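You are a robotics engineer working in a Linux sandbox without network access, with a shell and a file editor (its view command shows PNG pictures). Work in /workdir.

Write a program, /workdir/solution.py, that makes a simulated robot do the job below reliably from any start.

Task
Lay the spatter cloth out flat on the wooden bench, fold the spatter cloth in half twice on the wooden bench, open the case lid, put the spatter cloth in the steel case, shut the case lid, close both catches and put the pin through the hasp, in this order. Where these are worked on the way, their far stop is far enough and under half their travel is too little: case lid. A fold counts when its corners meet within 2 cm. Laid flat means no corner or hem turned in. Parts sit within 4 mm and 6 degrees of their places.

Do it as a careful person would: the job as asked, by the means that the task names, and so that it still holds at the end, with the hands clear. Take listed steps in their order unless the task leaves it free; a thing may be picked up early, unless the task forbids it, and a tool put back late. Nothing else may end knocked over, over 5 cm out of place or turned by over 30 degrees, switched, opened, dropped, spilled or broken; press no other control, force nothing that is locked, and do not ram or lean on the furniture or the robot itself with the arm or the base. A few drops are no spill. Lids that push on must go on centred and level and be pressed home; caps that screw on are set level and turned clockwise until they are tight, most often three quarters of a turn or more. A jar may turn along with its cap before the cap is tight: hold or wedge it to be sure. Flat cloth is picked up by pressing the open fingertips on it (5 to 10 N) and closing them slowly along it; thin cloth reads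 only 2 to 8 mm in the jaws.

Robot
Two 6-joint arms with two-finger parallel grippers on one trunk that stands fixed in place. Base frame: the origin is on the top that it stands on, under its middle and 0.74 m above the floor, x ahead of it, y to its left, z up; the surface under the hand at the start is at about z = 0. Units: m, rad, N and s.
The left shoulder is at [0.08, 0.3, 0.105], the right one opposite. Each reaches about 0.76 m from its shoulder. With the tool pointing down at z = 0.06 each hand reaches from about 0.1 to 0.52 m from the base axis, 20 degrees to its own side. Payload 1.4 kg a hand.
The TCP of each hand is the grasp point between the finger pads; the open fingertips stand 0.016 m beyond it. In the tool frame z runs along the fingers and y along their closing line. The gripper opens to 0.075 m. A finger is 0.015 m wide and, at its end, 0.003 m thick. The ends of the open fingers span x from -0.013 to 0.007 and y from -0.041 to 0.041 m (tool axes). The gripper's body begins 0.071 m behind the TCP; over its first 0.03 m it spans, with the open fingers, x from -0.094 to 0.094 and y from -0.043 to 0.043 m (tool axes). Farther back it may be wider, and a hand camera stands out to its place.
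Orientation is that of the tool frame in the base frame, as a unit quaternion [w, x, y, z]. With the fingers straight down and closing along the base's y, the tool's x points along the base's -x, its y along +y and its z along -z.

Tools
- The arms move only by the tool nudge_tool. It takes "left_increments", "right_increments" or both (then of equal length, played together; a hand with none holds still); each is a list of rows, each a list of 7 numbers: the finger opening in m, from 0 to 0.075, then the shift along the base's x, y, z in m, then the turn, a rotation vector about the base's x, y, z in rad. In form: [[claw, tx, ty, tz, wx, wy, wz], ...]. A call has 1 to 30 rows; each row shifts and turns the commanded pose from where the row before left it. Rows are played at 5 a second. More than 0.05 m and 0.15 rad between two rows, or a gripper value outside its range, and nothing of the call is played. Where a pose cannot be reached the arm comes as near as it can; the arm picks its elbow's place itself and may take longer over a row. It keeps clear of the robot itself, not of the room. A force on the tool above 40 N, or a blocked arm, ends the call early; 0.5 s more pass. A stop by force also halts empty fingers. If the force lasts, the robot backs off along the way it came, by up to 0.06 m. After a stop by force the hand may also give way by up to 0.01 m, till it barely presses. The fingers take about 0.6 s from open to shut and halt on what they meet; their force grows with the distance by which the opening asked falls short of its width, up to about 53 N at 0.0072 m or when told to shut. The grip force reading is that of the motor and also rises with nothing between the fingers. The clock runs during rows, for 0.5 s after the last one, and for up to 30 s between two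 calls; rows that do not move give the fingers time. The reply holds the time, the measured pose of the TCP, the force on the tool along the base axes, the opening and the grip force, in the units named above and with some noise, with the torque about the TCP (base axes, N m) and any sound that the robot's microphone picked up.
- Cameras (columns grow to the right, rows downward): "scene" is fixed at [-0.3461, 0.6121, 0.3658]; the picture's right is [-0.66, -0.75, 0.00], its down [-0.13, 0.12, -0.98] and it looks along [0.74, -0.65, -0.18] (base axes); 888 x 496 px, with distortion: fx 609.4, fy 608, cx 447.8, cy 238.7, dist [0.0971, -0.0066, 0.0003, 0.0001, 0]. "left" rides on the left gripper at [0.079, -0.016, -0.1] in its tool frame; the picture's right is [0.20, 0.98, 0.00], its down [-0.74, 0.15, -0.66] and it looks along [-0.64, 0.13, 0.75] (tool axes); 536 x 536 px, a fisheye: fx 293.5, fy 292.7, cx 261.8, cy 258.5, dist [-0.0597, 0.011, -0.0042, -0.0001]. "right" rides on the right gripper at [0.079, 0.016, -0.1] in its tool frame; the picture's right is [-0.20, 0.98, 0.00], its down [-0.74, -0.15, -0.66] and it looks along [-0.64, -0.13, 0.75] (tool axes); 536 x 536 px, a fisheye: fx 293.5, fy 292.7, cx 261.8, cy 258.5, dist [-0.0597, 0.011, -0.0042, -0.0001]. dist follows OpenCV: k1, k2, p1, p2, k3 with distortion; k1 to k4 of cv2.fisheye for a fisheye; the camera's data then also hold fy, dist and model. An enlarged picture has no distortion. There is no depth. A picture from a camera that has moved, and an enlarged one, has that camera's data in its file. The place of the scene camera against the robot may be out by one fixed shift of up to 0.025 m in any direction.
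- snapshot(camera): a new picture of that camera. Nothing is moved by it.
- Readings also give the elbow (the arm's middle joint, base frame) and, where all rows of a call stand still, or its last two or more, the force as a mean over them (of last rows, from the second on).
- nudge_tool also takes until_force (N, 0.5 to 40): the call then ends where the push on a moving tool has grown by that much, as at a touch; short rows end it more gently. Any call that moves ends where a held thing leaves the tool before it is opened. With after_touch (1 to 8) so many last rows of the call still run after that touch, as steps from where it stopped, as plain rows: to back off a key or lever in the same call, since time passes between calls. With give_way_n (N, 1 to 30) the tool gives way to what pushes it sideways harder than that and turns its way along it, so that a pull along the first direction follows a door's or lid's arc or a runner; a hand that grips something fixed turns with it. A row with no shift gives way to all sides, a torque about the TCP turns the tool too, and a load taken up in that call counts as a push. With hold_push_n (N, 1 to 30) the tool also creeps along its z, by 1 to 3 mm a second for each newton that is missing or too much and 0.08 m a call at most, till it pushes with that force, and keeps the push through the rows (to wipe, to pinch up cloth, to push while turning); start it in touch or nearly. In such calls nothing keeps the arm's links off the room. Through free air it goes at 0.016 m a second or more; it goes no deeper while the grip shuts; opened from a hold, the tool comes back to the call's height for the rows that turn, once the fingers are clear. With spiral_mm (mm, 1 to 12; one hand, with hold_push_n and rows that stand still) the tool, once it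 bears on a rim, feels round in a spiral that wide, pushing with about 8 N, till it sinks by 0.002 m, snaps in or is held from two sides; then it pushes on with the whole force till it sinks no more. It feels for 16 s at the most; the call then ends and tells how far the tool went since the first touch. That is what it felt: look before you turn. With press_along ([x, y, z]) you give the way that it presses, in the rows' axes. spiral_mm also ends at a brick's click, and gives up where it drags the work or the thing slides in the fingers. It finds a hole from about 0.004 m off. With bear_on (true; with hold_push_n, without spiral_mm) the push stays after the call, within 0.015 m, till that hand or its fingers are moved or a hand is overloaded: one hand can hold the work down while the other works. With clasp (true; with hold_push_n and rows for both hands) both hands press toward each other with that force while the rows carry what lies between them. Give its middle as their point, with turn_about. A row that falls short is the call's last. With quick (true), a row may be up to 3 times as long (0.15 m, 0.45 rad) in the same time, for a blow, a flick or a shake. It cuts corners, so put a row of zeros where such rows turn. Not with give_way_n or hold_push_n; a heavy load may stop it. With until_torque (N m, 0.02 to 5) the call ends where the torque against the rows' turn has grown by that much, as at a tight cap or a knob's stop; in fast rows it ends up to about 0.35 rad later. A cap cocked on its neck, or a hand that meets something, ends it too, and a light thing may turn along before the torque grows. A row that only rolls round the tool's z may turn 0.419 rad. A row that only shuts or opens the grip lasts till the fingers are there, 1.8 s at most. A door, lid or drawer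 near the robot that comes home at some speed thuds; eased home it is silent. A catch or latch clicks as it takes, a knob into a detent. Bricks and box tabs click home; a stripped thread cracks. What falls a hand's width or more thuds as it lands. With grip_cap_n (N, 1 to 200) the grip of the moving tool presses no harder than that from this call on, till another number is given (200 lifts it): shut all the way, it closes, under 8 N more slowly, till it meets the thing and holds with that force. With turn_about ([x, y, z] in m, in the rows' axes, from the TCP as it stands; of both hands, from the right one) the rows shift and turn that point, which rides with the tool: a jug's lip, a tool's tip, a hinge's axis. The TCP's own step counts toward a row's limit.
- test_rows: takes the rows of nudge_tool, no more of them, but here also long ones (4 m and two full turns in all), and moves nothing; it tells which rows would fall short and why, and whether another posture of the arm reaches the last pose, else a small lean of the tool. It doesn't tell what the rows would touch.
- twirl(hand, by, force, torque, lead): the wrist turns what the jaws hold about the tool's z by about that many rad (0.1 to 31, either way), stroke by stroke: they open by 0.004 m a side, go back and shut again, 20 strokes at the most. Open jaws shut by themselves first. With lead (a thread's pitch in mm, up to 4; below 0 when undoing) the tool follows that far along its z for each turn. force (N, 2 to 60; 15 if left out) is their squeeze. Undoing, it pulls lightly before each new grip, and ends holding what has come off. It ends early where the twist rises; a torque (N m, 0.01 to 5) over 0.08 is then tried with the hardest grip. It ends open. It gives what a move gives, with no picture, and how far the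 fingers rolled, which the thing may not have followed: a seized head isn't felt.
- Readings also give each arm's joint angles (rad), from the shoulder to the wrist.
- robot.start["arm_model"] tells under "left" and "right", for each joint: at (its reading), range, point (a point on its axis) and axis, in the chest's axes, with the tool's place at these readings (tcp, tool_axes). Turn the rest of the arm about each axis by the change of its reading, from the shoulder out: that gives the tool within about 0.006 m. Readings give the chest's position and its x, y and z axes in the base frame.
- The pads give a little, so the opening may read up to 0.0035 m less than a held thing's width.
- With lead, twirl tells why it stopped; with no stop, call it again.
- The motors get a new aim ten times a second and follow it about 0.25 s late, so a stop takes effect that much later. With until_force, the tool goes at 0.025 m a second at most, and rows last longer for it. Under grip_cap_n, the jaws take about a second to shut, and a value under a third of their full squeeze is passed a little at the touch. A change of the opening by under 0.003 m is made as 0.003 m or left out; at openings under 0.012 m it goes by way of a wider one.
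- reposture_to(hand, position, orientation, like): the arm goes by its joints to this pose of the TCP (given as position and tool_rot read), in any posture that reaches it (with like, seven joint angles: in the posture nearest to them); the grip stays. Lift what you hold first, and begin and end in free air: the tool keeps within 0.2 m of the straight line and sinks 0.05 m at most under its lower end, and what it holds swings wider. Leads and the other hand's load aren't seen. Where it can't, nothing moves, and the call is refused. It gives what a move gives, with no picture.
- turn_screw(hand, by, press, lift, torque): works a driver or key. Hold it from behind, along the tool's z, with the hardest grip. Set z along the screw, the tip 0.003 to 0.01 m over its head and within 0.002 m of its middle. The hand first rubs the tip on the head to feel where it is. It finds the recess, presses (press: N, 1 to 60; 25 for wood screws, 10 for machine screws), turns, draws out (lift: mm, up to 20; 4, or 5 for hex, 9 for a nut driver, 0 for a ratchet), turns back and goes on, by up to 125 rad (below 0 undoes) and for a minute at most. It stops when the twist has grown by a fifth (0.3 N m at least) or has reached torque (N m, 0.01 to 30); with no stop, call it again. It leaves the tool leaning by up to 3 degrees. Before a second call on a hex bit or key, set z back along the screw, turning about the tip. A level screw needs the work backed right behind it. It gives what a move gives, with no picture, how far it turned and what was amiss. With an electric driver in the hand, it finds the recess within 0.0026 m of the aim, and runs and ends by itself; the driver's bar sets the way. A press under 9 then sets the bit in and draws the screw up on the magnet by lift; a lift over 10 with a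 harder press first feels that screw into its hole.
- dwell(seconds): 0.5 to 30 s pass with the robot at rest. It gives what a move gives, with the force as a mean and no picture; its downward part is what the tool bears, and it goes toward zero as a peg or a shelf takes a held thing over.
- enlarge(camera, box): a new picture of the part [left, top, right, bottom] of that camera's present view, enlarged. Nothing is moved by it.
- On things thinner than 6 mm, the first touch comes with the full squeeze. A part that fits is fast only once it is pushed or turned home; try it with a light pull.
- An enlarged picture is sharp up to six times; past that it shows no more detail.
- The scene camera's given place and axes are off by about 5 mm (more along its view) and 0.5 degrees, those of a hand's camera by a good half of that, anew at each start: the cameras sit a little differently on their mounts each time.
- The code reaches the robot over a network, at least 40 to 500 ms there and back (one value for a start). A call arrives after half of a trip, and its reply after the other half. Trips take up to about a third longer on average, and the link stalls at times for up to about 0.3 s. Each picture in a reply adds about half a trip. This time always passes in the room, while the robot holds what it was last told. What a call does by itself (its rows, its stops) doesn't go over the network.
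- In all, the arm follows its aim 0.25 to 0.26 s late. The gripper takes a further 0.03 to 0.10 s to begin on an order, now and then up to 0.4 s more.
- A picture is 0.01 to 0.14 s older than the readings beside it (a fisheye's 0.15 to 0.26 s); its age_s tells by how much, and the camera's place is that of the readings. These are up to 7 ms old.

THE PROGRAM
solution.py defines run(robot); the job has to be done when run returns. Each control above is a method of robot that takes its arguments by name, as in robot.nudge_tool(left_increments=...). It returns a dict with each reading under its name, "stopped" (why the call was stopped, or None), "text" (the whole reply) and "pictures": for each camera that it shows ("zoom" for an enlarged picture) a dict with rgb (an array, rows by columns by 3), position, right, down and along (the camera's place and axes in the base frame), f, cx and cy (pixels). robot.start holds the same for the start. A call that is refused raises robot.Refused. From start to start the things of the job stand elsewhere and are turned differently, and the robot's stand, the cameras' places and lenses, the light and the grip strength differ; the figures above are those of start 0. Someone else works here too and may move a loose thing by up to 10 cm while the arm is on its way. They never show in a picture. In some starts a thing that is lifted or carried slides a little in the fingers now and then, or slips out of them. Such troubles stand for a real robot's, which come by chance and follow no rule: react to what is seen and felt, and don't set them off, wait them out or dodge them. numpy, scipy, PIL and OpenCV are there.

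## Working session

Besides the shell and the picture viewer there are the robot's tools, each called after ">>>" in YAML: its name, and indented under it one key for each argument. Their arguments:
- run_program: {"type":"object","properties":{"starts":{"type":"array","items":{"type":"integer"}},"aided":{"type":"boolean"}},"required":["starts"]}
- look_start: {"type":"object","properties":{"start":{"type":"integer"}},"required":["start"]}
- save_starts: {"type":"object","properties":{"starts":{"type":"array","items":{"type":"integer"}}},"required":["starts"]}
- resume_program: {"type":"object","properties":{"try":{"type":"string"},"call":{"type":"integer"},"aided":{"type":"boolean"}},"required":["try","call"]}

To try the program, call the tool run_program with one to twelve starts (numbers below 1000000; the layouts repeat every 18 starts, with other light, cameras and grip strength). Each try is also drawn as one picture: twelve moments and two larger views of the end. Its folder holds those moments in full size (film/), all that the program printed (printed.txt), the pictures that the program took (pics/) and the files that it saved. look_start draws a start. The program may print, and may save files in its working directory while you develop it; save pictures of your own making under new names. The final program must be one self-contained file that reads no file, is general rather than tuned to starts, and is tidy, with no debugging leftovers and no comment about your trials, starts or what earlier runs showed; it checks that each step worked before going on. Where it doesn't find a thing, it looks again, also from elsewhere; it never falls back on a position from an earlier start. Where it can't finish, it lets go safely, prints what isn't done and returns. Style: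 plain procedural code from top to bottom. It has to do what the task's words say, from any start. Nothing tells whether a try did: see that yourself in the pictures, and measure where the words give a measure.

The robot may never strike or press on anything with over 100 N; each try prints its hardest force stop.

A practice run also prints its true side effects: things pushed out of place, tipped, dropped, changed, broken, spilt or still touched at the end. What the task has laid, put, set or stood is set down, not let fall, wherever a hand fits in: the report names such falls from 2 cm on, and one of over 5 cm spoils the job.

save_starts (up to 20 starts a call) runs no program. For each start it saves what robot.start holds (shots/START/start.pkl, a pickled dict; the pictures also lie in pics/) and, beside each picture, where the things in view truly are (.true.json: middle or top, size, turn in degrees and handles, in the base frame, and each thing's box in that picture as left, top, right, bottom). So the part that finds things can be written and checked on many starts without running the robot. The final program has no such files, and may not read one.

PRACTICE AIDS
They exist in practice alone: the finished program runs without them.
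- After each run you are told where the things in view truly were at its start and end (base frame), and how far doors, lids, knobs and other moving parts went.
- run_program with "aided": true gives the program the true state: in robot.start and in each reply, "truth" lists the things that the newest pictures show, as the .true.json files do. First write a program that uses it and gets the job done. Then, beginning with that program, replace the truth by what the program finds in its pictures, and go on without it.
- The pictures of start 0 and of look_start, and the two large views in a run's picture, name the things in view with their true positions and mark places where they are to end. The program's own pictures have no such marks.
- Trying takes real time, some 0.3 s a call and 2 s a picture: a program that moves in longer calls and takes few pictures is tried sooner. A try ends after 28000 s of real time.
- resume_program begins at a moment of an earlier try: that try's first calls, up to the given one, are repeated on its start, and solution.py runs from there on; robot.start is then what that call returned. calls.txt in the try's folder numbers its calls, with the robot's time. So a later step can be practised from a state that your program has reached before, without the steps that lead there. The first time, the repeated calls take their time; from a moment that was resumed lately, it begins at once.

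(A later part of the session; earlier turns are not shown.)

```bash
cd /workdir; for s in 109 17 14 16 5; do echo "=== $s"; grep -E "move_pin|\] insert|\] watch|\] aim|blocked at|\] sits|FAILED|Error|force stop|stopped|\] pin |above 40" runs/042_start$s/log.txt | sed -E 's/ w=[0-9]+//' | cut -c1-230 | tail -32; done
```

```text
=== 109
[549 t=958] watch 2.079 0.9999 [0.1483,-0.0399,-0.0959]
[552 t=960] aim [0.0241,-0.0192,0.0] [-0.2023,0.0971,0.0] truth [0.05,-0.0485,0.045] 36
[559 t=968] aim [-0.0131,-0.0089,0.0] [-0.0059,0.0431,0.0] truth [0.0841,-0.0734,0.039] 36
[565 t=974] aim [-0.0024,-0.0112,0.0] [-0.0087,0.0646,0.0] truth [0.0701,-0.0815,0.039] 36
[572 t=981] aim [0.0109,-0.0152,0.0] [-0.0024,0.0421,0.0] truth [0.0671,-0.0945,0.038] 39
[578 t=987] aim [0.0027,-0.0133,0.0] [0.0032,0.0302,0.0] truth [0.0781,-0.1094,0.039] 39
[584 t=992] aim [-0.0149,-0.0081,0.0] [-0.0057,0.0533,0.0] truth [0.0811,-0.1224,0.039] 39
[589 t=1000] watch 2.072 0.9947 [0.1596,-0.0095,-0.0831]
[592 t=1002] aim [-0.0018,-0.0114,0.0] [-0.0212,-0.1292,0.0] truth [0.0661,-0.1335,0.04] 40
[598 t=1008] aim [0.0237,-0.0121,0.0] [-0.0276,-0.1088,0.0] truth [0.0661,-0.1395,0.039] 33
[605 t=1015] aim [0.0027,-0.0113,0.0] [0.0147,-0.1209,0.0] truth [0.0921,-0.1484,0.038] 26
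[610 t=1020] aim [0.0032,-0.0115,0.0] [0.1157,-0.1258,0.0] truth [0.0941,-0.1544,0.037] 20
[617 t=1027] aim [0.0048,-0.0117,0.0] [0.287,-0.135,0.0] truth [0.0921,-0.1604,0.036] 15
[621 t=1031] aim [-0.0212,-0.0105,0.0] [0.3495,-0.1588,0.0] truth [0.0851,-0.1664,0.037] 26
[638 t=1062] pin [0.0006,-0.0015,-0.0005] 132.3 43
[646 t=1075] pin [-0.0014,-0.0028,-0.0005] 133.3 43
[656 t=1089] insert 0.0006609 [0.5444,0.6488,-0.5317] [-0.3418,-0.4073,-0.8469]
[659 t=1096] watch 1.705 0.9776 [0.0949,-0.1561,-0.2033]
[662 t=1099] aim [0.005,-0.006,0.0] [-0.0163,0.0259,0.0] truth [-0.001,-0.0005,0.034] 0
[668 t=1104] aim [0.0027,-0.005,0.0] [-0.0235,0.0188,0.0] truth [0.004,-0.0065,0.034] 1
[674 t=1110] aim [0.0033,-0.003,0.0] [-0.0055,0.0089,0.0] truth [0.006,-0.0105,0.034] 1
[680 t=1116] aim [-0.0024,-0.0077,0.0] [-0.1329,-0.1459,0.0] truth [0.009,-0.0135,0.036] 1
[686 t=1122] aim [0.0054,0.005,0.0] [0.0919,0.1361,0.0] truth [0.012,-0.0155,0.036] 12
[693 t=1129] aim [-0.0036,-0.0045,0.0] [0.0207,0.0614,0.0] truth [0.015,-0.0165,0.036] 3
[698 t=1136] watch 1.911 0.9961 [0.1594,-0.0974,-0.097]
[701 t=1138] aim [0.0066,0.0094,0.0] [-0.0822,-0.0438,0.0] truth [0.01,-0.0245,0.034] 2
[708 t=1146] aim [0.0019,0.0051,0.0] [0.0613,0.1383,0.0] truth [0.021,-0.0125,0.036] 6
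[715 t=1153] aim [-0.0018,-0.0003,0.0] [-0.0545,0.0098,0.0] truth [0.02,-0.0125,0.036] 8
[719 t=1157] aim [-0.0003,0.0005,0.0] [-0.0028,0.0134,0.0] truth [0.02,-0.0135,0.034] 10
[731 t=1171] sits [0.023] [0.0545,-0.0652,-0.029] 180
    if S.reply['clock'] > LIMIT and not getattr(D, 'over', 0): D.over = 1; raise RuntimeError('time')
RuntimeError: time
=== 17
[370 t=729]     bring_pin/move_pin/set_down/settle l 1 tip [-0.0841,-0.2776,0.0031] F [1.2,-2.9,4.5] M [0.09,0.05,-0.03] w 0.0046 59.5  stops so far: 1, the hardest at 40 N
[371 t=730]     bring_pin/move_pin/set_down/settle l 1 tip [-0.0842,-0.2773,0.0029] F [1.3,-2.2,5.4] M [0.12,0.08,0.03] w 0.0046 60.4  stops so far: 1, the hardest at 40 N
[372 t=731]     bring_pin/move_pin/set_down/settle l 1 tip [-0.0841,-0.2774,0.0027] F [0.8,-3.0,5.3] M [0.14,0.1,-0.02] w 0.0046 60.1  stops so far: 1, the hardest at 40 N
[373 t=732]     bring_pin/move_pin/set_down/settle l 1 tip [-0.0843,-0.2772,0.0025] F [1.7,-3.4,5.2] M [0.09,0.08,0.05] w 0.0046 59.8  stops so far: 1, the hardest at 40 N
[374 t=734]     bring_pin/move_pin/set_down/fingers l 4 tip [-0.0888,-0.2812,0.0028] F [0.5,-3.5,5.6] M [0.08,-0.01,0.01] w 0.0294 0  stops so far: 1, the hardest at 40 N
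[375 t=736]     bring_pin/move_pin/set_down/shift l 4 tip [-0.0899,-0.2726,0.0632] F [-1.9,2.4,-1.3] M [-0.01,0.03,0.01] w 0.0296 0.1  stops so far: 1, the hardest at 40 N
[379 t=742] pin [0.0005,-0.0009,0.0005] -44.9 -135
[387 t=758] pin [-0.0012,-0.0064,0.0005] -44.81 -135
[396 t=770] insert 0.0006779 [0.5492,0.6545,-0.5197] [-0.3341,-0.3981,-0.8543]
[400 t=779] watch 1.671 0.978 [0.1033,-0.1619,-0.2109]
[403 t=781] aim [0.0021,-0.0112,0.0] [-0.0034,-0.0315,0.0] truth [0.001,0.0055,0.035] 1
[409 t=787] aim [0.0011,0.0021,0.0] [-0.0126,0.001,0.0] truth [0.002,-0.0065,0.034] 1
[415 t=792] aim [-0.0001,0.0008,0.0] [-0.0056,0.0087,0.0] truth [0.004,-0.0045,0.039] 1
[425 t=804] blocked at 0.015 [0.0021,0.0039,0.0071]
[430 t=810] watch 1.824 0.9967 [0.1182,-0.1274,-0.1747]
[433 t=811] aim [-0.0001,0.0008,0.0] [-0.0134,0.0149,0.0] truth [0.004,-0.0045,0.037] 0
[445 t=825] blocked at 0.015 [0.0017,0.0027,0.0066]
[450 t=831] watch 1.797 0.9626 [0.0858,-0.1386,-0.1699]
[453 t=833] aim [-0.0008,-0.0,0.0] [-0.0251,0.0021,0.0] truth [0.004,-0.0045,0.036] 1
[462 t=844] blocked at 0.015 [0.0031,0.0045,0.0069]
[467 t=850] watch 1.811 0.9806 [0.0989,-0.1341,-0.1747]
[470 t=851] aim [-0.0009,-0.0004,0.0] [-0.0197,-0.0068,0.0] truth [0.004,-0.0045,0.038] 0
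[476 t=857] aim [-0.0004,0.0004,0.0] [-0.0197,-0.0068,0.0] truth [0.004,-0.0055,0.035] 1
[486 t=868] blocked at 0.015 [0.0025,0.0047,0.0069]
[491 t=874] watch 1.846 0.9966 [0.1444,-0.1117,-0.1554]
[494 t=876] aim [0.001,0.0019,0.0] [-0.0226,0.0049,0.0] truth [0.004,-0.0055,0.036] 1
[500 t=882] aim [-0.0005,-0.0002,0.0] [-0.0159,0.0123,0.0] truth [0.005,-0.0025,0.035] 1
[510 t=894] blocked at 0.015 [0.0024,0.0043,0.0051]
[527 t=922] pin [-0.0008,-0.0035,0.0005] -44.48 -135
[535 t=941] pin [-0.0018,-0.0063,0.0005] -44.34 -135
    if S.reply['clock'] > LIMIT and not getattr(D, 'over', 0): D.over = 1; raise RuntimeError('time')
RuntimeError: time
=== 14
[482 t=777]     bring_pin/move_pin/take_pin/settle r 1 tip [-0.1819,0.0097,0.0178] F [-0.2,1.3,1.0] M [-0.05,0.0,-0.04] w 0.0299 0.1  stops so far: 2, the hardest at 40 N
[483 t=778]     bring_pin/move_pin/take_pin/settle r 1 tip [-0.1818,0.0097,0.0178] F [-0.3,-0.5,0.3] M [-0.02,-0.01,0.01] w 0.0299 0  stops so far: 2, the hardest at 40 N
[484 t=778]     bring_pin/move_pin/take_pin/settle r 1 tip [-0.1817,0.01,0.0181] F [-0.6,-1.4,-0.7] M [0.02,-0.04,0.0] w 0.0299 0  stops so far: 2, the hardest at 40 N
[485 t=780]     bring_pin/move_pin/take_pin/shift r 3 tip [-0.1819,0.0102,0.0062] F [-0.9,-1.1,1.0] M [-0.02,-0.01,-0.02] w 0.0299 0  stops so far: 2, the hardest at 40 N
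[486 t=780]     bring_pin/move_pin/take_pin/settle r 1 tip [-0.1813,0.0104,0.0021] F [-0.2,0.3,1.3] M [-0.02,-0.03,0.01] w 0.0299 0.1  stops so far: 2, the hardest at 40 N
[487 t=783]     bring_pin/move_pin/take_pin/fingers r 7 tip [-0.1814,0.0099,0.0009] F [0.9,1.1,1.7] M [0.0,-0.02,-0.02] w 0.0044 57.9  stops so far: 2, the hardest at 40 N
[488 t=783]   view 90 right bring_pin/move_pin/take_pin [[0.031,-0.329,0.001],[-0.024,-0.386,0.001],[0.061,-0.473,0.001],[-0.011,-0.482,0.001]] 0.23 0.072
[489 t=784]     bring_pin/move_pin/take_pin/shift r 4 tip [-0.1817,0.0072,0.0388] F [-0.5,0.2,-0.4] M [0.02,-0.03,0.01] w 0.0044 57.9  stops so far: 2, the hardest at 40 N
[490 t=788]     move_pin/set_down/travel r 14 tip [-0.183,-0.254,0.0603] F [0.4,1.0,1.9] M [-0.02,0.06,-0.01] w 0.0044 58  stops so far: 2, the hardest at 40 N
[491 t=789]     move_pin/set_down/go r 3 tip [-0.1809,-0.2625,0.0173] F [-0.4,0.8,1.1] M [-0.03,-0.01,-0.04] w 0.0044 58.5  stops so far: 2, the hardest at 40 N
[492 t=790]     bring_pin/move_pin/set_down/settle r 1 tip [-0.1808,-0.2608,0.0143] F [1.0,-0.2,0.1] M [-0.04,0.0,-0.02] w 0.0044 58.1  stops so far: 2, the hardest at 40 N
[493 t=791]     bring_pin/move_pin/set_down/shift r 2 tip [-0.1798,-0.2612,0.0038] F [-0.4,0.4,1.4] M [-0.03,0.04,-0.07] w 0.0044 58.1  stops so far: 2, the hardest at 40 N
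[494 t=791]     bring_pin/move_pin/set_down/settle r 1 tip [-0.1818,-0.2603,0.0027] F [-0.1,-1.0,0.4] M [-0.02,0.0,0.05] w 0.0044 58  stops so far: 2, the hardest at 40 N
[495 t=793]     bring_pin/move_pin/set_down/fingers r 4 tip [-0.1825,-0.2607,0.0018] F [1.1,-0.2,0.7] M [-0.02,-0.03,0.01] w 0.0296 0.1  stops so far: 2, the hardest at 40 N
[496 t=794]     bring_pin/move_pin/set_down/shift r 4 tip [-0.1844,-0.2608,0.0676] F [0.8,0.0,-1.4] M [0.02,-0.01,0.01] w 0.0296 0  stops so far: 2, the hardest at 40 N
[500 t=799] pin [0.0007,-0.0028,0.0005] 173.1 90
[508 t=809] pin [-0.0032,-0.004,0.0005] 173.2 90
[518 t=818] insert 0.0008787 [0.545,0.6495,-0.5303] [-0.3409,-0.4062,-0.8478]
[521 t=824] watch 1.755 0.984 [0.0963,-0.1477,-0.1918]
[524 t=826] aim [0.0026,-0.0098,0.0] [-0.0406,-0.0108,0.0] truth [0.0,0.0025,0.038] 2
[530 t=830] aim [0.0043,-0.005,0.0] [-0.0267,-0.014,0.0] truth [0.002,-0.0065,0.037] 2
[536 t=833] aim [-0.0002,-0.0066,0.0] [-0.0732,-0.071,0.0] truth [0.0069,-0.0105,0.041] 2
[543 t=837] aim [-0.0069,-0.0104,0.0] [-0.2446,-0.2667,0.0] truth [0.0119,-0.0156,0.038] 4
[550 t=842] aim [-0.0104,0.0062,0.0] [0.2605,-0.2198,0.0] truth [0.0149,-0.0156,0.041] 24
[557 t=847] aim [-0.0015,0.008,0.0] [-0.1641,-0.3329,0.0] truth [-0.005,-0.0075,0.041] 33
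[562 t=852] watch 1.363 0.9477 [0.0184,-0.225,-0.2524]
[565 t=856] aim [-0.0009,-0.0093,0.0] [0.3806,-0.1824,0.0] truth [-0.0178,0.0316,0.04] 42
[572 t=861] aim [0.0058,0.0005,0.0] [0.0981,0.0886,0.0] truth [-0.0368,0.0307,0.042] 53
[579 t=866] aim [0.0069,-0.0056,0.0] [-0.0229,-0.2552,0.0] truth [-0.0358,0.0267,0.042] 49
[586 t=870] aim [0.0047,-0.0039,0.0] [-0.1522,0.0039,0.0] truth [-0.0288,0.0337,0.045] 62
[593 t=875] aim [0.0119,-0.0024,0.0] [-0.134,-0.0508,0.0] truth [-0.0168,0.0286,0.044] 61
ValueError: zero-size array to reduction operation maximum which has no identity
=== 16
RuntimeError: no unfold
[406 t=733] pin [-0.0004,0.0001,-0.0005] -28.85 -119
[406 t=733] move_pin left 1.858 [0.027,0.5,0.4] [-0.1604,0.0178,0.0075] [-0.1008,-0.26,0.0075]
[408 t=737]     move_pin/take_pin/travel l 8 tip [-0.141,0.0017,0.057] F [0.5,-1.0,1.3] M [0.06,0.02,0.0] w 0.0304 0.1 
[409 t=737] pin [0.0089,-0.0466,-0.0005] -26.46 -119
[410 t=739]     move_pin/take_pin/go l 2 tip [-0.1408,0.0144,0.0242] F [-0.3,-0.9,-0.2] M [-0.02,0.01,-0.03] w 0.0304 0 
[411 t=740]     bring_pin/move_pin/take_pin/settle l 1 tip [-0.1422,0.014,0.0218] F [-0.7,0.3,0.7] M [0.01,0.0,-0.02] w 0.0304 0 
[412 t=741]     bring_pin/move_pin/take_pin/shift l 3 tip [-0.1409,0.0119,0.007] F [0.3,-0.2,0.8] M [-0.01,0.01,-0.03] w 0.0304 0 
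[413 t=742]     bring_pin/move_pin/take_pin/settle l 1 tip [-0.1429,0.0146,0.0038] F [0.3,-0.4,0.2] M [0.03,0.02,-0.04] w 0.0304 0 
[414 t=743]     bring_pin/move_pin/take_pin/settle l 1 tip [-0.1426,0.0149,0.0038] F [-0.2,-0.3,0.5] M [-0.02,0.03,-0.02] w 0.0304 0 
[415 t=744]     bring_pin/move_pin/take_pin/settle l 1 tip [-0.1429,0.0146,0.0037] F [-0.5,0.3,-0.3] M [0.03,0.06,-0.01] w 0.0304 0.1 
[416 t=744]     bring_pin/move_pin/take_pin/settle l 1 tip [-0.1431,0.0149,0.003] F [-0.1,1.1,-0.4] M [0.0,0.02,-0.03] w 0.0304 0 
[417 t=747]     bring_pin/move_pin/take_pin/fingers l 7 tip [-0.1428,0.0144,0.0031] F [0.2,0.8,-0.8] M [0.0,0.02,0.02] w 0 41.7 
[418 t=747]   view 109 left bring_pin/move_pin/take_pin [[0.114,-0.403,0.001],[0.124,-0.418,0.001],[0.068,-0.544,0.002],[0.054,-0.49,0.002]] 0.2 0.096
[419 t=748]     bring_pin/move_pin/take_pin/shift l 4 tip [-0.1426,0.0146,0.0513] F [0.9,0.4,-1.4] M [-0.02,0.01,-0.01] w 0 41.8 
[423 t=753] pin [-0.0016,-0.0003,-0.0005] -28.73 61
[423 t=753] move_pin left 6.983 [0.036,0.5,0.2] [-0.1647,0.0854,0.0075] [-0.1008,-0.26,0.0075]
[425 t=759]     move_pin/take_pin/travel l 10 tip [-0.1399,0.0657,0.0513] F [1.5,-1.8,1.2] M [0.03,0.06,-0.02] w 0.0302 0 
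[426 t=759] pin [-0.0011,0.0014,-0.0005] -26.86 61
[427 t=760]     move_pin/take_pin/go l 2 tip [-0.1366,0.069,0.0239] F [-1.2,-0.8,2.6] M [0.01,-0.11,-0.01] w 0.0302 0.3 
[428 t=761]     bring_pin/move_pin/take_pin/settle l 1 tip [-0.1365,0.0692,0.0237] F [-1.6,-1.1,7.2] M [-0.1,-0.23,-0.01] w 0.0301 0 
[429 t=762]     bring_pin/move_pin/take_pin/settle l 1 tip [-0.1363,0.0688,0.0232] F [-2.7,0.4,10.8] M [-0.2,-0.34,0.0] w 0.0301 0.1 
[430 t=763]     bring_pin/move_pin/take_pin/settle l 1 tip [-0.1364,0.0692,0.023] F [-2.0,0.8,12.0] M [-0.15,-0.37,0.01] w 0.0301 0 
[431 t=764]     bring_pin/move_pin/take_pin/settle l 1 tip [-0.1365,0.0687,0.0224] F [-3.2,0.2,13.5] M [-0.2,-0.42,0.0] w 0.0301 0.1 
[432 t=765]     bring_pin/move_pin/take_pin/shift l 3 tip [-0.1492,0.0723,0.0111] F [-1.9,0.8,-1.3] M [-0.01,0.01,0.03] w 0.0302 0 stopped in row 3 (left hand): the force on the tool passed its limit at 40 N (the readings are from
[433 t=766]     bring_pin/move_pin/take_pin/settle l 1 tip [-0.1486,0.071,0.0103] F [-8.9,-0.1,10.8] M [0.12,-0.78,0.1] w 0.0299 0  stops so far: 1, the hardest at 40 N
[434 t=767]     bring_pin/move_pin/take_pin/settle l 1 tip [-0.1498,0.0705,0.0111] F [-11.7,-1.4,19.7] M [0.41,-1.23,0.22] w 0.0299 0.1  stops so far: 1, the hardest at 40 N
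[435 t=768]     bring_pin/move_pin/take_pin/settle l 1 tip [-0.1507,0.0703,0.0119] F [-14.4,-4.4,28.4] M [0.87,-1.68,0.12] w 0.0299 0  stops so far: 1, the hardest at 40 N
[436 t=769]     bring_pin/move_pin/take_pin/settle l 1 tip [-0.1513,0.0699,0.0132] F [-15.0,-2.3,33.3] M [0.48,-1.86,0.19] w 0.0299 0  stops so far: 1, the hardest at 40 N
[437 t=770]     bring_pin/move_pin/take_pin/fingers l 7 tip [-0.165,0.0734,0.0143] F [-0.3,1.7,2.8] M [0.04,0.07,-0.04] w 0.0075 0.5 stopped in row 4 (left hand): the force on the tool passed its limit at 40 N (the readings are fr
[438 t=770]   view 113 left bring_pin/move_pin/take_pin [[0.114,-0.403,0.001],[0.124,-0.418,0.001],[0.068,-0.544,0.002],[0.054,-0.49,0.002]] 0.2 0.096
[439 t=772]     bring_pin/move_pin/take_pin/shift l 4 tip [-0.1559,0.0712,0.0587] F [0.2,0.1,-0.7] M [0.02,-0.04,-0.01] w 0 37.3  stops so far: 2, the hardest at 40 N
=== 5
    if S.reply['clock'] > LIMIT and not getattr(D, 'over', 0): D.over = 1; raise RuntimeError('time')
RuntimeError: time
[461 t=780] pin [-0.0041,-0.0009,-0.0005] 91.97 2
[461 t=780] move_pin right 0.9855 [0.027,0.0,0.0] [-0.2135,-0.0839,0.0075] [-0.0998,-0.3,0.0075]
[463 t=788]     move_pin/take_pin/travel r 15 tip [-0.2165,-0.0643,0.0502] F [-0.1,-1.9,-0.8] M [-0.03,-0.03,0.02] w 0.0307 0.1  stops so far: 1, the hardest at 40 N
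[464 t=788] pin [-0.001,-0.0033,-0.0005] 93.32 2
[465 t=789]     move_pin/take_pin/go r 2 tip [-0.2114,-0.0614,0.0241] F [0.4,0.8,0.6] M [-0.07,0.01,0.01] w 0.0307 0  stops so far: 1, the hardest at 40 N
[466 t=790]     bring_pin/move_pin/take_pin/settle r 1 tip [-0.2116,-0.0654,0.0159] F [-0.1,0.8,0.4] M [0.0,0.01,0.01] w 0.0307 0.1  stops so far: 1, the hardest at 40 N
[467 t=791]     bring_pin/move_pin/take_pin/settle r 1 tip [-0.2116,-0.0659,0.016] F [-0.7,-0.8,-0.1] M [0.0,-0.02,-0.01] w 0.0307 0.2  stops so far: 1, the hardest at 40 N
[468 t=792]     bring_pin/move_pin/take_pin/settle r 1 tip [-0.2109,-0.0662,0.0161] F [-0.7,-1.4,-0.3] M [-0.01,-0.03,-0.03] w 0.0307 0  stops so far: 1, the hardest at 40 N
[469 t=792]     bring_pin/move_pin/take_pin/settle r 1 tip [-0.2106,-0.0643,0.0174] F [-0.8,-4.0,-0.8] M [0.0,-0.03,0.02] w 0.0307 0  stops so far: 1, the hardest at 40 N
[470 t=794]     bring_pin/move_pin/take_pin/shift r 3 tip [-0.2102,-0.0623,0.006] F [0.1,0.4,0.4] M [0.0,0.02,0.01] w 0.0307 0  stops so far: 1, the hardest at 40 N
[471 t=795]     bring_pin/move_pin/take_pin/settle r 1 tip [-0.2116,-0.0647,0.0004] F [0.4,-1.2,1.0] M [-0.04,0.01,0.01] w 0.0307 0.1  stops so far: 1, the hardest at 40 N
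[472 t=797]     bring_pin/move_pin/take_pin/fingers r 7 tip [-0.2121,-0.0646,0.0003] F [0.0,-0.6,1.5] M [-0.01,-0.01,0.0] w 0.0046 57.8  stops so far: 1, the hardest at 40 N
[473 t=797]   view 87 right bring_pin/move_pin/take_pin [[0.024,-0.343,0.009],[0.048,-0.36,0.001],[0.017,-0.487,0.001],[0.021,-0.454,0.001]] 0.19 0.083
[474 t=799]     bring_pin/move_pin/take_pin/shift r 4 tip [-0.2127,-0.0672,0.0399] F [0.5,0.2,-0.7] M [0.01,-0.03,0.01] w 0.0046 58  stops so far: 1, the hardest at 40 N
[475 t=803]     move_pin/set_down/travel r 16 tip [-0.1134,-0.2829,0.0577] F [0.4,0.6,2.3] M [-0.02,0.0,0.02] w 0.0046 58.2  stops so far: 1, the hardest at 40 N
[476 t=804]     move_pin/set_down/go r 3 tip [-0.1151,-0.2855,0.0142] F [-0.1,0.3,2.1] M [-0.06,0.03,-0.04] w 0.0046 58.3  stops so far: 1, the hardest at 40 N
[477 t=805]     bring_pin/move_pin/set_down/settle r 1 tip [-0.1159,-0.2851,0.0119] F [0.2,0.0,0.1] M [0.0,-0.03,0.01] w 0.0046 57.3  stops so far: 1, the hardest at 40 N
[478 t=806]     bring_pin/move_pin/set_down/shift r 2 tip [-0.116,-0.2841,0.0027] F [0.6,0.3,0.7] M [-0.01,0.0,0.02] w 0.0046 57.8  stops so far: 1, the hardest at 40 N
[479 t=808]     bring_pin/move_pin/set_down/fingers r 4 tip [-0.1166,-0.284,0.0012] F [1.5,0.7,0.6] M [0.0,-0.01,0.03] w 0.0297 0.1  stops so far: 1, the hardest at 40 N
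[480 t=810]     bring_pin/move_pin/set_down/shift r 4 tip [-0.1185,-0.2845,0.0671] F [1.0,0.0,-0.8] M [0.01,-0.04,0.02] w 0.0297 0  stops so far: 1, the hardest at 40 N
[484 t=815] pin [0.0024,-0.0036,-0.0005] 132.5 44
[492 t=829] pin [0.0017,-0.0033,-0.0005] 133.8 44
[499 t=837] insert 0.0007691 [0.5485,0.6537,-0.5213] [-0.3351,-0.3993,-0.8534]
[502 t=844] watch 1.765 0.9727 [0.0792,-0.1436,-0.1901]
[505 t=847] aim [0.0002,0.0019,0.0] [-0.0175,0.0111,0.0] truth [-0.001,-0.0005,0.037] 1
[511 t=851] aim [0.0044,-0.0082,0.0] [-0.0225,0.0201,0.0] truth [-0.001,0.0015,0.037] 1
[517 t=856] aim [-0.0048,0.0051,0.0] [-0.0197,-0.0056,0.0] truth [0.004,-0.0045,0.039] 1
[523 t=860] aim [0.0004,0.0023,0.0] [-0.0126,0.0021,0.0] truth [-0.001,-0.0015,0.037] 1
[529 t=864] aim [-0.0004,-0.0003,0.0] [-0.0176,0.0111,0.0] truth [0.0,0.0015,0.038] 1
[549 t=883] sits [0.0006] [-0.0013,0.0022,-0.004] 0
```

```bash
cd /workdir; cat src/c_move.py
```

```text
# ---------------------------------------------------------------- keeping clear

# The case's frame has x along the hinge and y from the catches to the hinge. The bench's frame is the case's as it
# is first found. In it, these bound the free bench:
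LEAFLET_X, TRAY_X, TRAY_Y, FIXTURE_Y = 0.12, -0.025, -0.507, 0.2
PILE = 0.09  # what lies loose on the bench is no higher


def from_frame(frame, x, y, z):
    return np.stack(np.broadcast_arrays(x, y, z), -1) @ turn(2, frame[2]).T + [frame[0], frame[1], 0]


def to_frame(frame, points):
    return (np.asarray(points, float) - [frame[0], frame[1], 0]) @ turn(2, frame[2])


def at_case(x, y, z=0.0):
    return from_frame(S.case, x, y, z)


def at_bench(x, y, z=0.0):
    return from_frame(S.bench, x, y, z)


def in_bench(points):
    return to_frame(S.bench, points)


def body(hand, q, grip, errors=None):
    """Centres and radii of spheres that cover the arm. The fingers come first and the upper arm last."""
    errors = S.errors[hand] if errors is None else errors
    half = grip / 2
    finger = ((0.002, 0.002, 0.012, 0.004), (-0.002, 0.003, 0, 0.008), (-0.008, 0.004, -0.015, 0.012),
              (-0.012, 0.007, -0.035, 0.016), (-0.006, 0.012, -0.058, 0.015), (-0.04, 0.008, -0.052, 0.02),
              (-0.08, 0.012, -0.06, 0.014))
    gripper = [[x, side * (half + y), z, r] for x, y, z, r in finger for side in (1, -1)]
    gripper += [[x, y, -0.083, 0.017] for x in (-0.078, -0.044, -0.012) for y in (-0.03, 0.03)]
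    gripper += [[-0.07, 0, -0.105, 0.03], [-0.044, 0, -0.115, 0.034], [-0.044, 0, -0.15, 0.034],
                [0.03, -0.008 * SIDE[hand], -0.11, 0.01], [0.085, -0.016 * SIDE[hand], -0.104, 0.02]]
    parts = ([[0, 0, z, 0.038] for z in (0, 0.07, 0.14, 0.2)],
             [[0, 0, 0, 0.05]] + [[-0.06, 0, z, 0.035] for z in (0.05, 0.11, 0.17)],
             [[-0.07, 0, 0, 0.044], [-0.03, 0, -0.04, 0.035], [0, 0, -0.074, 0.045]], gripper)
    centres = [origin[..., None, :] + np.array(part)[:, :3] @ np.swapaxes(R, -1, -2)
               for (origin, R), part in zip(links(hand, q + errors[:6]), parts)]
    radii = np.concatenate([np.array(part)[:, 3] for part in parts[::-1]])
    return np.concatenate(centres[::-1], -2) + errors[6:9], radii


def box_distance(points, low, high):
    gap = np.maximum(np.array(low) - points, points - np.array(high))
    return size(np.maximum(gap, 0)) + np.minimum(gap.max(-1), 0)


def own_clearance(hand, q, grip, other):
    """How far the arm keeps from the robot itself, beyond the room that the robot insists on."""
    centres, radii = body(hand, q, grip, np.zeros(9))
    own = size(centres[..., :-4, None, :] - centres[..., None, -4:-1, :]).min(-1) - radii[-1] - 0.012
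    own[..., -4:] = 1
    centres, radii = centres[..., :-4, :], radii[:-4]
    gaps = [own, size(centres[..., :2]) - np.where(centres[..., 2] < 0.12, 0.062, 0.04)]
    gaps += [box_distance(centres, [0.025, y - 0.1, -1], [0.095, y + 0.1, 0.07]) - 0.017 for y in (-0.3, 0.3)]
    if other is not False:
        other = joints(OTHER[hand]) if other is True else other
        theirs, their_radii = body(OTHER[hand], other, S.grip[OTHER[hand]], np.zeros(9))
        squares = (centres ** 2).sum(-1)[..., None] + (theirs ** 2).sum(-1)[..., None, :]
        apart = np.sqrt(abs(squares - 2 * centres @ np.swapaxes(theirs, -1, -2)))
        gaps.append((apart - their_radii).min(-1) - 0.015)
    return (np.min(gaps, 0) - radii).min(-1)


def case_boxes():
    """The ring, the catches, and the shut case with its handle or the walls and lid of the open one."""
    boxes = [([-0.14, -0.087], [-0.106, -0.063, 0.056]), ([-0.088, -0.14], [0.088, -0.106, 0.06])]
    boxes += [([x - 0.018, -0.168], [x + 0.018, -0.106, 0.042]) for x in (-0.07, 0.07)]
    if not S.lid_open:
        return boxes + [([-0.112, -0.115], [0.112, 0.12, 0.056]), ([-0.052, -0.072], [0.052, -0.058, 0.088])]
    boxes += [([x - 0.003, -0.115], [x + 0.003, 0.115, 0.05]) for x in (-0.109, 0.109)]
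    boxes += [([-0.112, y], [0.112, 0.19, z]) for y, z in ((0.106, 0.09), (0.115, 0.16), (0.13, 0.29))]
    return boxes + [([-0.112, -0.115], [0.112, -0.106, 0.05])]


def clearance(hand, q, grip=OPEN, floor=0.0, case=True, other=True):
    """The arm's least distance from the room. The bench counts as `floor` high, and not for the fingers at 0."""
    centres, radii = body(hand, q, grip)
    local, radii = in_bench(centres[..., :-4, :]), radii[:-4]
    bench = local[..., 2] - floor
    if floor == 0:
        bench[..., :8] = 1
    boxes = [([-1, -2], [TRAY_X, TRAY_Y, 0.012]), ([-1, -2], [TRAY_X, TRAY_Y - 0.02, 0.045]), ([-1, FIXTURE_Y], [1, 2, 0.075])]
    gaps = [bench, 0.866 * (LEAFLET_X - local[..., 0]) + 0.5 * local[..., 2]]
    gaps += [box_distance(local, [*low, -1], high) for low, high in boxes]
    if case:
        local = to_frame(S.case, centres[..., :-4, :])
        gaps += [box_distance(local, [*low, -1], high) for low, high in case_boxes()]
    return np.nan_to_num(np.minimum((np.min(gaps, 0) - radii).min(-1), own_clearance(hand, q, grip, other)), nan=-1.0)


# ---------------------------------------------------------------- moving

def joints(hand):
    return read_joints(S.reply, hand)


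def tip_pose(hand):
    p, R = true_tool(hand, joints(hand), S.errors[hand])
    return p + R @ TIP, R


def joints_at(hand, tip, R):
    return readings_for(hand, tip - R @ TIP, R)


def width(hand):
    return S.reply[hand + "_grip_width"]


def angle_between(A, B):
    return np.arccos(np.clip(((A * B).sum((-1, -2)) - 1) / 2, -1, 1))


def hand_axes(yaw, lean=0.0):
    """Fingers down and closing across the heading `yaw`, their tips leaning forward along it."""
    return turn(2, yaw) @ turn(1, -np.asarray(lean)) @ DOWN


def play(rows, **options):
    """Send rows to the hands. Returns why they were stopped, if they were."""
    for first in range(0, max(map(len, rows.values())), 30):
        part = {hand: np.array(r[first:first + 30], float) for hand, r in rows.items()}
        S.reply = S.robot.nudge_tool(**{hand + "_increments": r.tolist() for hand, r in part.items()}, **options)
        S.grip.update({hand: r[-1, 0] for hand, r in part.items()})
        if S.reply["stopped"]:
            return S.reply["stopped"]
    return None


def follow(paths, step=0.035, grip=None, **options):
    """Run the hands together along finely spaced paths of joint readings, at most `step` a row."""
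    poses = {hand: forward(hand, path) for hand, path in paths.items()}
    if any(np.isnan(p).any() for p, _ in poses.values()):
        raise Failed("a place is out of reach")
    effort = np.max([np.maximum(size(np.diff(p, axis=0)) / step, angle_between(R[1:], R[:-1]) / 0.135)
                     for p, R in poses.values()], 0)
    effort = np.r_[0, np.cumsum(effort + 1e-6)]
    marks = np.linspace(0, effort[-1], int(effort[-1]) + 2)
    rows = {}
    for hand, path in paths.items():
        p, R = forward(hand, np.stack([np.interp(marks, effort, joint) for joint in np.transpose(path)], -1))
        turns = Rotation.from_matrix(R[1:] @ R[:-1].transpose(0, 2, 1)).as_rotvec()
        rows[hand] = np.c_[np.full(len(turns), S.grip[hand] if grip is None else grip), np.diff(p, axis=0), turns]
    return play(rows, **options)


def through(waypoints, pieces=12):
    """A finely spaced path through joint waypoints."""
    return np.concatenate([np.linspace(a, b, pieces, axis=-2) for a, b in zip(waypoints, waypoints[1:])], -2)


def line(hand, tip, R=None):
    """The joint path on which the fingertips go straight to a place."""
    start, R0 = tip_pose(hand)
    share = np.linspace(0, 1, 25)[:, None]
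    turning = np.zeros(3) if R is None else Rotation.from_matrix(R @ R0.T).as_rotvec()
    return joints_at(hand, start + share * (tip - start), spin(share * turning) @ R0)


def go(hand, tip, R=None, **options):
    return follow({hand: line(hand, tip, R)}, **options)


def shift(hands, by, step=0.03, **options):
    """Move the hands by a vector without turning them."""
    count = int(size(np.array(by, float)) / step) + 1
    return play({hand: [[S.grip[hand], *np.divide(by, count), 0, 0, 0]] * count for hand in hands}, **options)


def settle(aims, within=0.0012):
    """Take out what the soft joints leave between the fingertips and their aims."""
    for gain in (1, 0.8, 0.6, 0.5):
        misses = {hand: aim - tip_pose(hand)[0] for hand, aim in aims.items()}
        rows = {hand: [[S.grip[hand], *miss * min(gain, 0.03 / size(miss)), 0, 0, 0]]
                for hand, miss in misses.items() if size(miss) > within}
        if not rows or play(rows):
            return


def fingers(hands, openings, **options):
    return play({hand: [[opening, 0, 0, 0, 0, 0, 0] for opening in openings] for hand in hands}, **options)


def travel(hand, goal, grip=None, floor=PILE):
    """Take the arm through free air to the joint readings `goal`, round what is in the way."""
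    start = joints(hand)
    spread = np.linspace(0, 0.7, 240)[:, None] * [1, 1, 1, 1, 0.5, 0.3]
    vias = np.clip((start + goal) / 2 + spread * S.random.normal(size=spread.shape), JOINT_LOW + 0.06, JOINT_HIGH - 0.06)
    paths = through([start + 0 * vias, vias, goal + 0 * vias], 9)
    tight = np.maximum(0.03 - clearance(hand, paths, floor=floor), 0) + 0.3 * np.maximum(0.05 - joint_room(paths), 0)
    via = vias[np.argmin(size(vias - start) + size(vias - goal) + 1000 * (tight ** 2).sum(1) + 10 * tight.sum(1))]
    if follow({hand: through([start, via, goal], 20)}, step=0.045, grip=grip):
        raise Failed(f"the {hand} arm met something on its way")
    return size(forward(hand, joints(hand))[0] - forward(hand, goal)[0]) < 0.03


def park(hand):
    """Fold the arm back over its own base, turned aside as far as it must be to keep off the open lid."""
    q = np.array([[post * SIDE[hand], -0.5, 1.95, 1.2, 0, 0] for post in (0.1, 0.4, 0.7, 1.0, 1.3)])
    travel(hand, q[np.argmax(np.minimum(clearance(hand, q, other=False), 0.03))], grip=OPEN)


# ---------------------------------------------------------------- looking

def arms_in_sight(hand, q):
    """The spheres that can hide something from this hand's camera: its own arm above the wrist, and the other arm."""
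    (own, own_radii), (theirs, their_radii) = body(hand, q, OPEN), body(OTHER[hand], joints(OTHER[hand]), OPEN)
    fixed = np.r_[theirs, [arm_base(h) - 0.05 * UP for h in SIDE]]
    fixed = np.broadcast_to(fixed, own.shape[:-2] + fixed.shape)
    return np.concatenate([own[..., -8:, :], fixed], -2), np.r_[own_radii[-8:], their_radii, 0.05, 0.05] + 0.008


def white_balance(picture):
    """The colour gains that make the gripper's body, at the foot of its camera's picture, a neutral grey."""
    grey = picture["rgb"][455:530, 225:305].mean((0, 1))
    return grey[1] / grey


def look(hand, box=None):
    """A picture from a hand's camera, in true colours and with the camera's true place."""
    if box is None:
        view = S.robot.snapshot(camera=hand)["pictures"][hand]
    else:
        view = S.robot.enlarge(camera=hand, box=[int(b) for b in box])["pictures"]["zoom"]
    view = dict(view, hand=hand, q=joints(hand), grip=width(hand), arms=arms_in_sight(hand, joints(hand)))
    view["eye"], view["axes"] = true_camera(hand, view["q"], S.errors[hand])
    view["rgb"] = np.clip(view["rgb"] * S.balance[hand] + 0.5, 0, 255).astype(np.uint8)
    keep_view(view)  # dev
    return view


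def viewpoints(hand, target, near, far, count=6000, slants=(0, 1)):
    """Reachable joint readings from which the camera sees the target above the fingers."""
    slant, bearing, roll, distance = S.random.uniform([slants[0], 0, 0, near], [slants[1], 7, 7, far], (count, 4)).T
    camera = turn(2, bearing) @ turn(1, np.pi - slant) @ turn(2, roll)
    eye = target - camera[..., 2] * distance[:, None]
    eye0, axes0 = true_camera(hand, joints(hand), S.errors[hand])
    p0, R0 = true_tool(hand, joints(hand), S.errors[hand])
    R = camera @ turn(0, -0.48) @ axes0.T @ R0
    q = readings_for(hand, eye + R @ (R0.T @ (p0 - eye0)), R)
    good = joint_room(q) > 0.1
    good[good] = clearance(hand, q[good], floor=PILE) > 0.025
    return q[good]


def behind_arms(eye, directions, centres, radii):
    centres = centres - eye[..., None, :]
    grazing = np.sqrt(np.maximum((centres ** 2).sum(-1) - radii ** 2, 0))
    return (directions @ np.swapaxes(centres, -1, -2) > grazing[..., None, :]).any(-1)


def shows(hand, q, spots):
    """Which spots the camera has in clear sight at joint readings q, and the way from it to each."""
    eye, axes = true_camera(hand, q, S.errors[hand])
    lens = S.robot.start["pictures"][hand]
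    ways = spots - eye[..., None, :]
    u, v = np.moveaxis(to_pixels(lens, ways @ axes) - [lens["cx"], lens["cy"]], -1, 0)
    clear = (np.hypot(u, v) < 245) & (v < 0.6 * np.maximum(0, abs(u) - 100) - 55)
    return clear & ~behind_arms(eye, unit(ways), *arms_in_sight(hand, q)), ways


def look_over(hand, spots, views=(), distance=0.35, from_side=False):
    """Take the picture that adds most to what the views so far show of these spots."""
    spots = np.reshape(spots, (-1, 3))
    q = viewpoints(hand, spots.mean(0), 0.6 * distance, 1.5 * distance, 8000, (1.2, 1.7) if from_side else (0, 1))
    if len(q) == 0:
        raise Failed("there is no view of a place")
    clear, ways = shows(hand, q, spots)
    worth = clear * abs(from_side - unit(ways)[..., 2] ** 2) * np.minimum(distance / size(ways), 1)
    for view in views:
        seen, old_ways = shows(view["hand"], view["q"], spots)
        worth *= np.where(seen, 0.4 * np.minimum(size(unit(ways) - unit(old_ways)) / 0.45, 1), 1)
    travel(hand, q[np.argmax(worth.sum(1) / (1 + 0.04 * size(q - joints(hand))))], grip=OPEN)
    return look(hand)


def square(middle, side, count=5):
    """A level grid of spots about a point."""
    steps = np.linspace(-side / 2, side / 2, count)
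    return middle + np.array([[x, y, 0] for x in steps for y in steps])


def rough_case(view):
    """The place (x, y, yaw) of the shut case, if this view shows most of it."""
    mask = case_mask(view)
    if mask is None:
        return None
    points = on_plane(view, outline(mask), CASE_TOP)[:, :2]
    middle, sides, angle = cv2.minAreaRect(points.astype(np.float32) * 1000)
    if min(sides) < 150 or max(sides) > 330:
        return None
    yaws = np.radians(angle) + np.arange(4) * np.pi / 2
    lid = np.stack(np.meshgrid(np.linspace(-0.05, 0.05, 20), np.linspace(-0.09, -0.04, 20), [0.075]), -1)[:, :, 0]
    dark = view["rgb"][..., 1] < 0.6 * np.median(view["rgb"][mask][:, 1])
    handle = [sample(view, dark, lid @ turn(2, yaw).T + np.r_[middle, 0] / 1000).mean() + np.cos(yaw) for yaw in yaws]
    return np.r_[np.array(middle) / 1000, (yaws[np.argmax(handle)] + np.pi) % (2 * np.pi) - np.pi]


def find_case():
    """Find the case, and from views all round it what the readings of each arm are out by."""
    rest = {hand: joints(hand) for hand in SIDE}
    for hand in SIDE:
        shift([hand], [-0.08, 0, 0.02])
        park(hand)
    for hand, y in (("left", 0.1), ("right", -0.1), ("left", 0.3), ("right", -0.3)):
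        case = rough_case(look_over(hand, square([0.35, y, 0], 0.3)))
        if case is not None:
            break
        park(hand)
    else:
        raise Failed("the case was not found")
    S.case, S.bench, views = case, case, []
    for _ in range(2):
        for hand in ("left", "right"):
            park(OTHER[hand])
            q = viewpoints(hand, at_case(0, 0, CASE_TOP), 0.2, 0.45, 12000)
            chosen = [q[0]]
            while len(chosen) < 10:
                chosen.append(q[np.argmax(size((q[:, None] - chosen) * [2, 1.5, 1.5, 1.5, 1, 0.7]).min(1))])
            while chosen:
                travel(hand, chosen.pop(np.argmin(size(chosen - joints(hand)))))
                views.append(look(hand))
        S.case, S.errors, left_over = fit_errors(views, S.case, rest)
        note("case", S.case, "left over", np.percentile(left_over, [50, 80, 100]) * 293, len(left_over))  # dev
        if np.percentile(left_over, 80) < 0.008:
            S.bench = S.case
            return
    raise Failed("the views of the case do not agree")


def locate_case(hand):
    """Look where the case now stands. True if its outline is that of the shut case."""
    park(OTHER[hand])
    views, rim = [], at_case(*np.meshgrid(*[np.linspace(-CASE_HALF, CASE_HALF, 3)] * 2), CASE_TOP / 2)
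    for count in range(1, 5):
        views.append(look_over(hand, rim, views, 0.3))
        lines = [(view["eye"], case_outline(view) @ view["axes"].T) for view in views]
        if count == 1 or sum(len(line) for _, line in lines) < 120:
            continue
        case = S.case
        for scale in (0.04, 0.01, 0.003):
            fit = least_squares(outline_misses, case, x_scale=[0.02, 0.02, 0.05], loss="cauchy", f_scale=scale, args=(lines,))
            case = fit.x
        note("locate", case - S.case, np.percentile(abs(fit.fun), [50, 70, 90]), len(fit.fun), D.truth["steel case"]["centre"], D.truth["steel case"]["yaw"])  # dev
        if np.percentile(abs(fit.fun), 70) < 0.008:
            S.case = case
            return True
    return False


def begin(robot):
    S.robot, S.reply = robot, robot.start
    S.grip = {hand: OPEN for hand in SIDE}
    S.errors = {hand: 0 * ERROR_SPREAD for hand in SIDE}
    S.balance = {hand: white_balance(robot.start["pictures"][hand]) for hand in SIDE}
    S.random = np.random.default_rng(0)
    S.case = S.bench = np.array([0.36, 0.1, 0.0])
    S.lid_open, S.held, S.pin = False, {}, None
```

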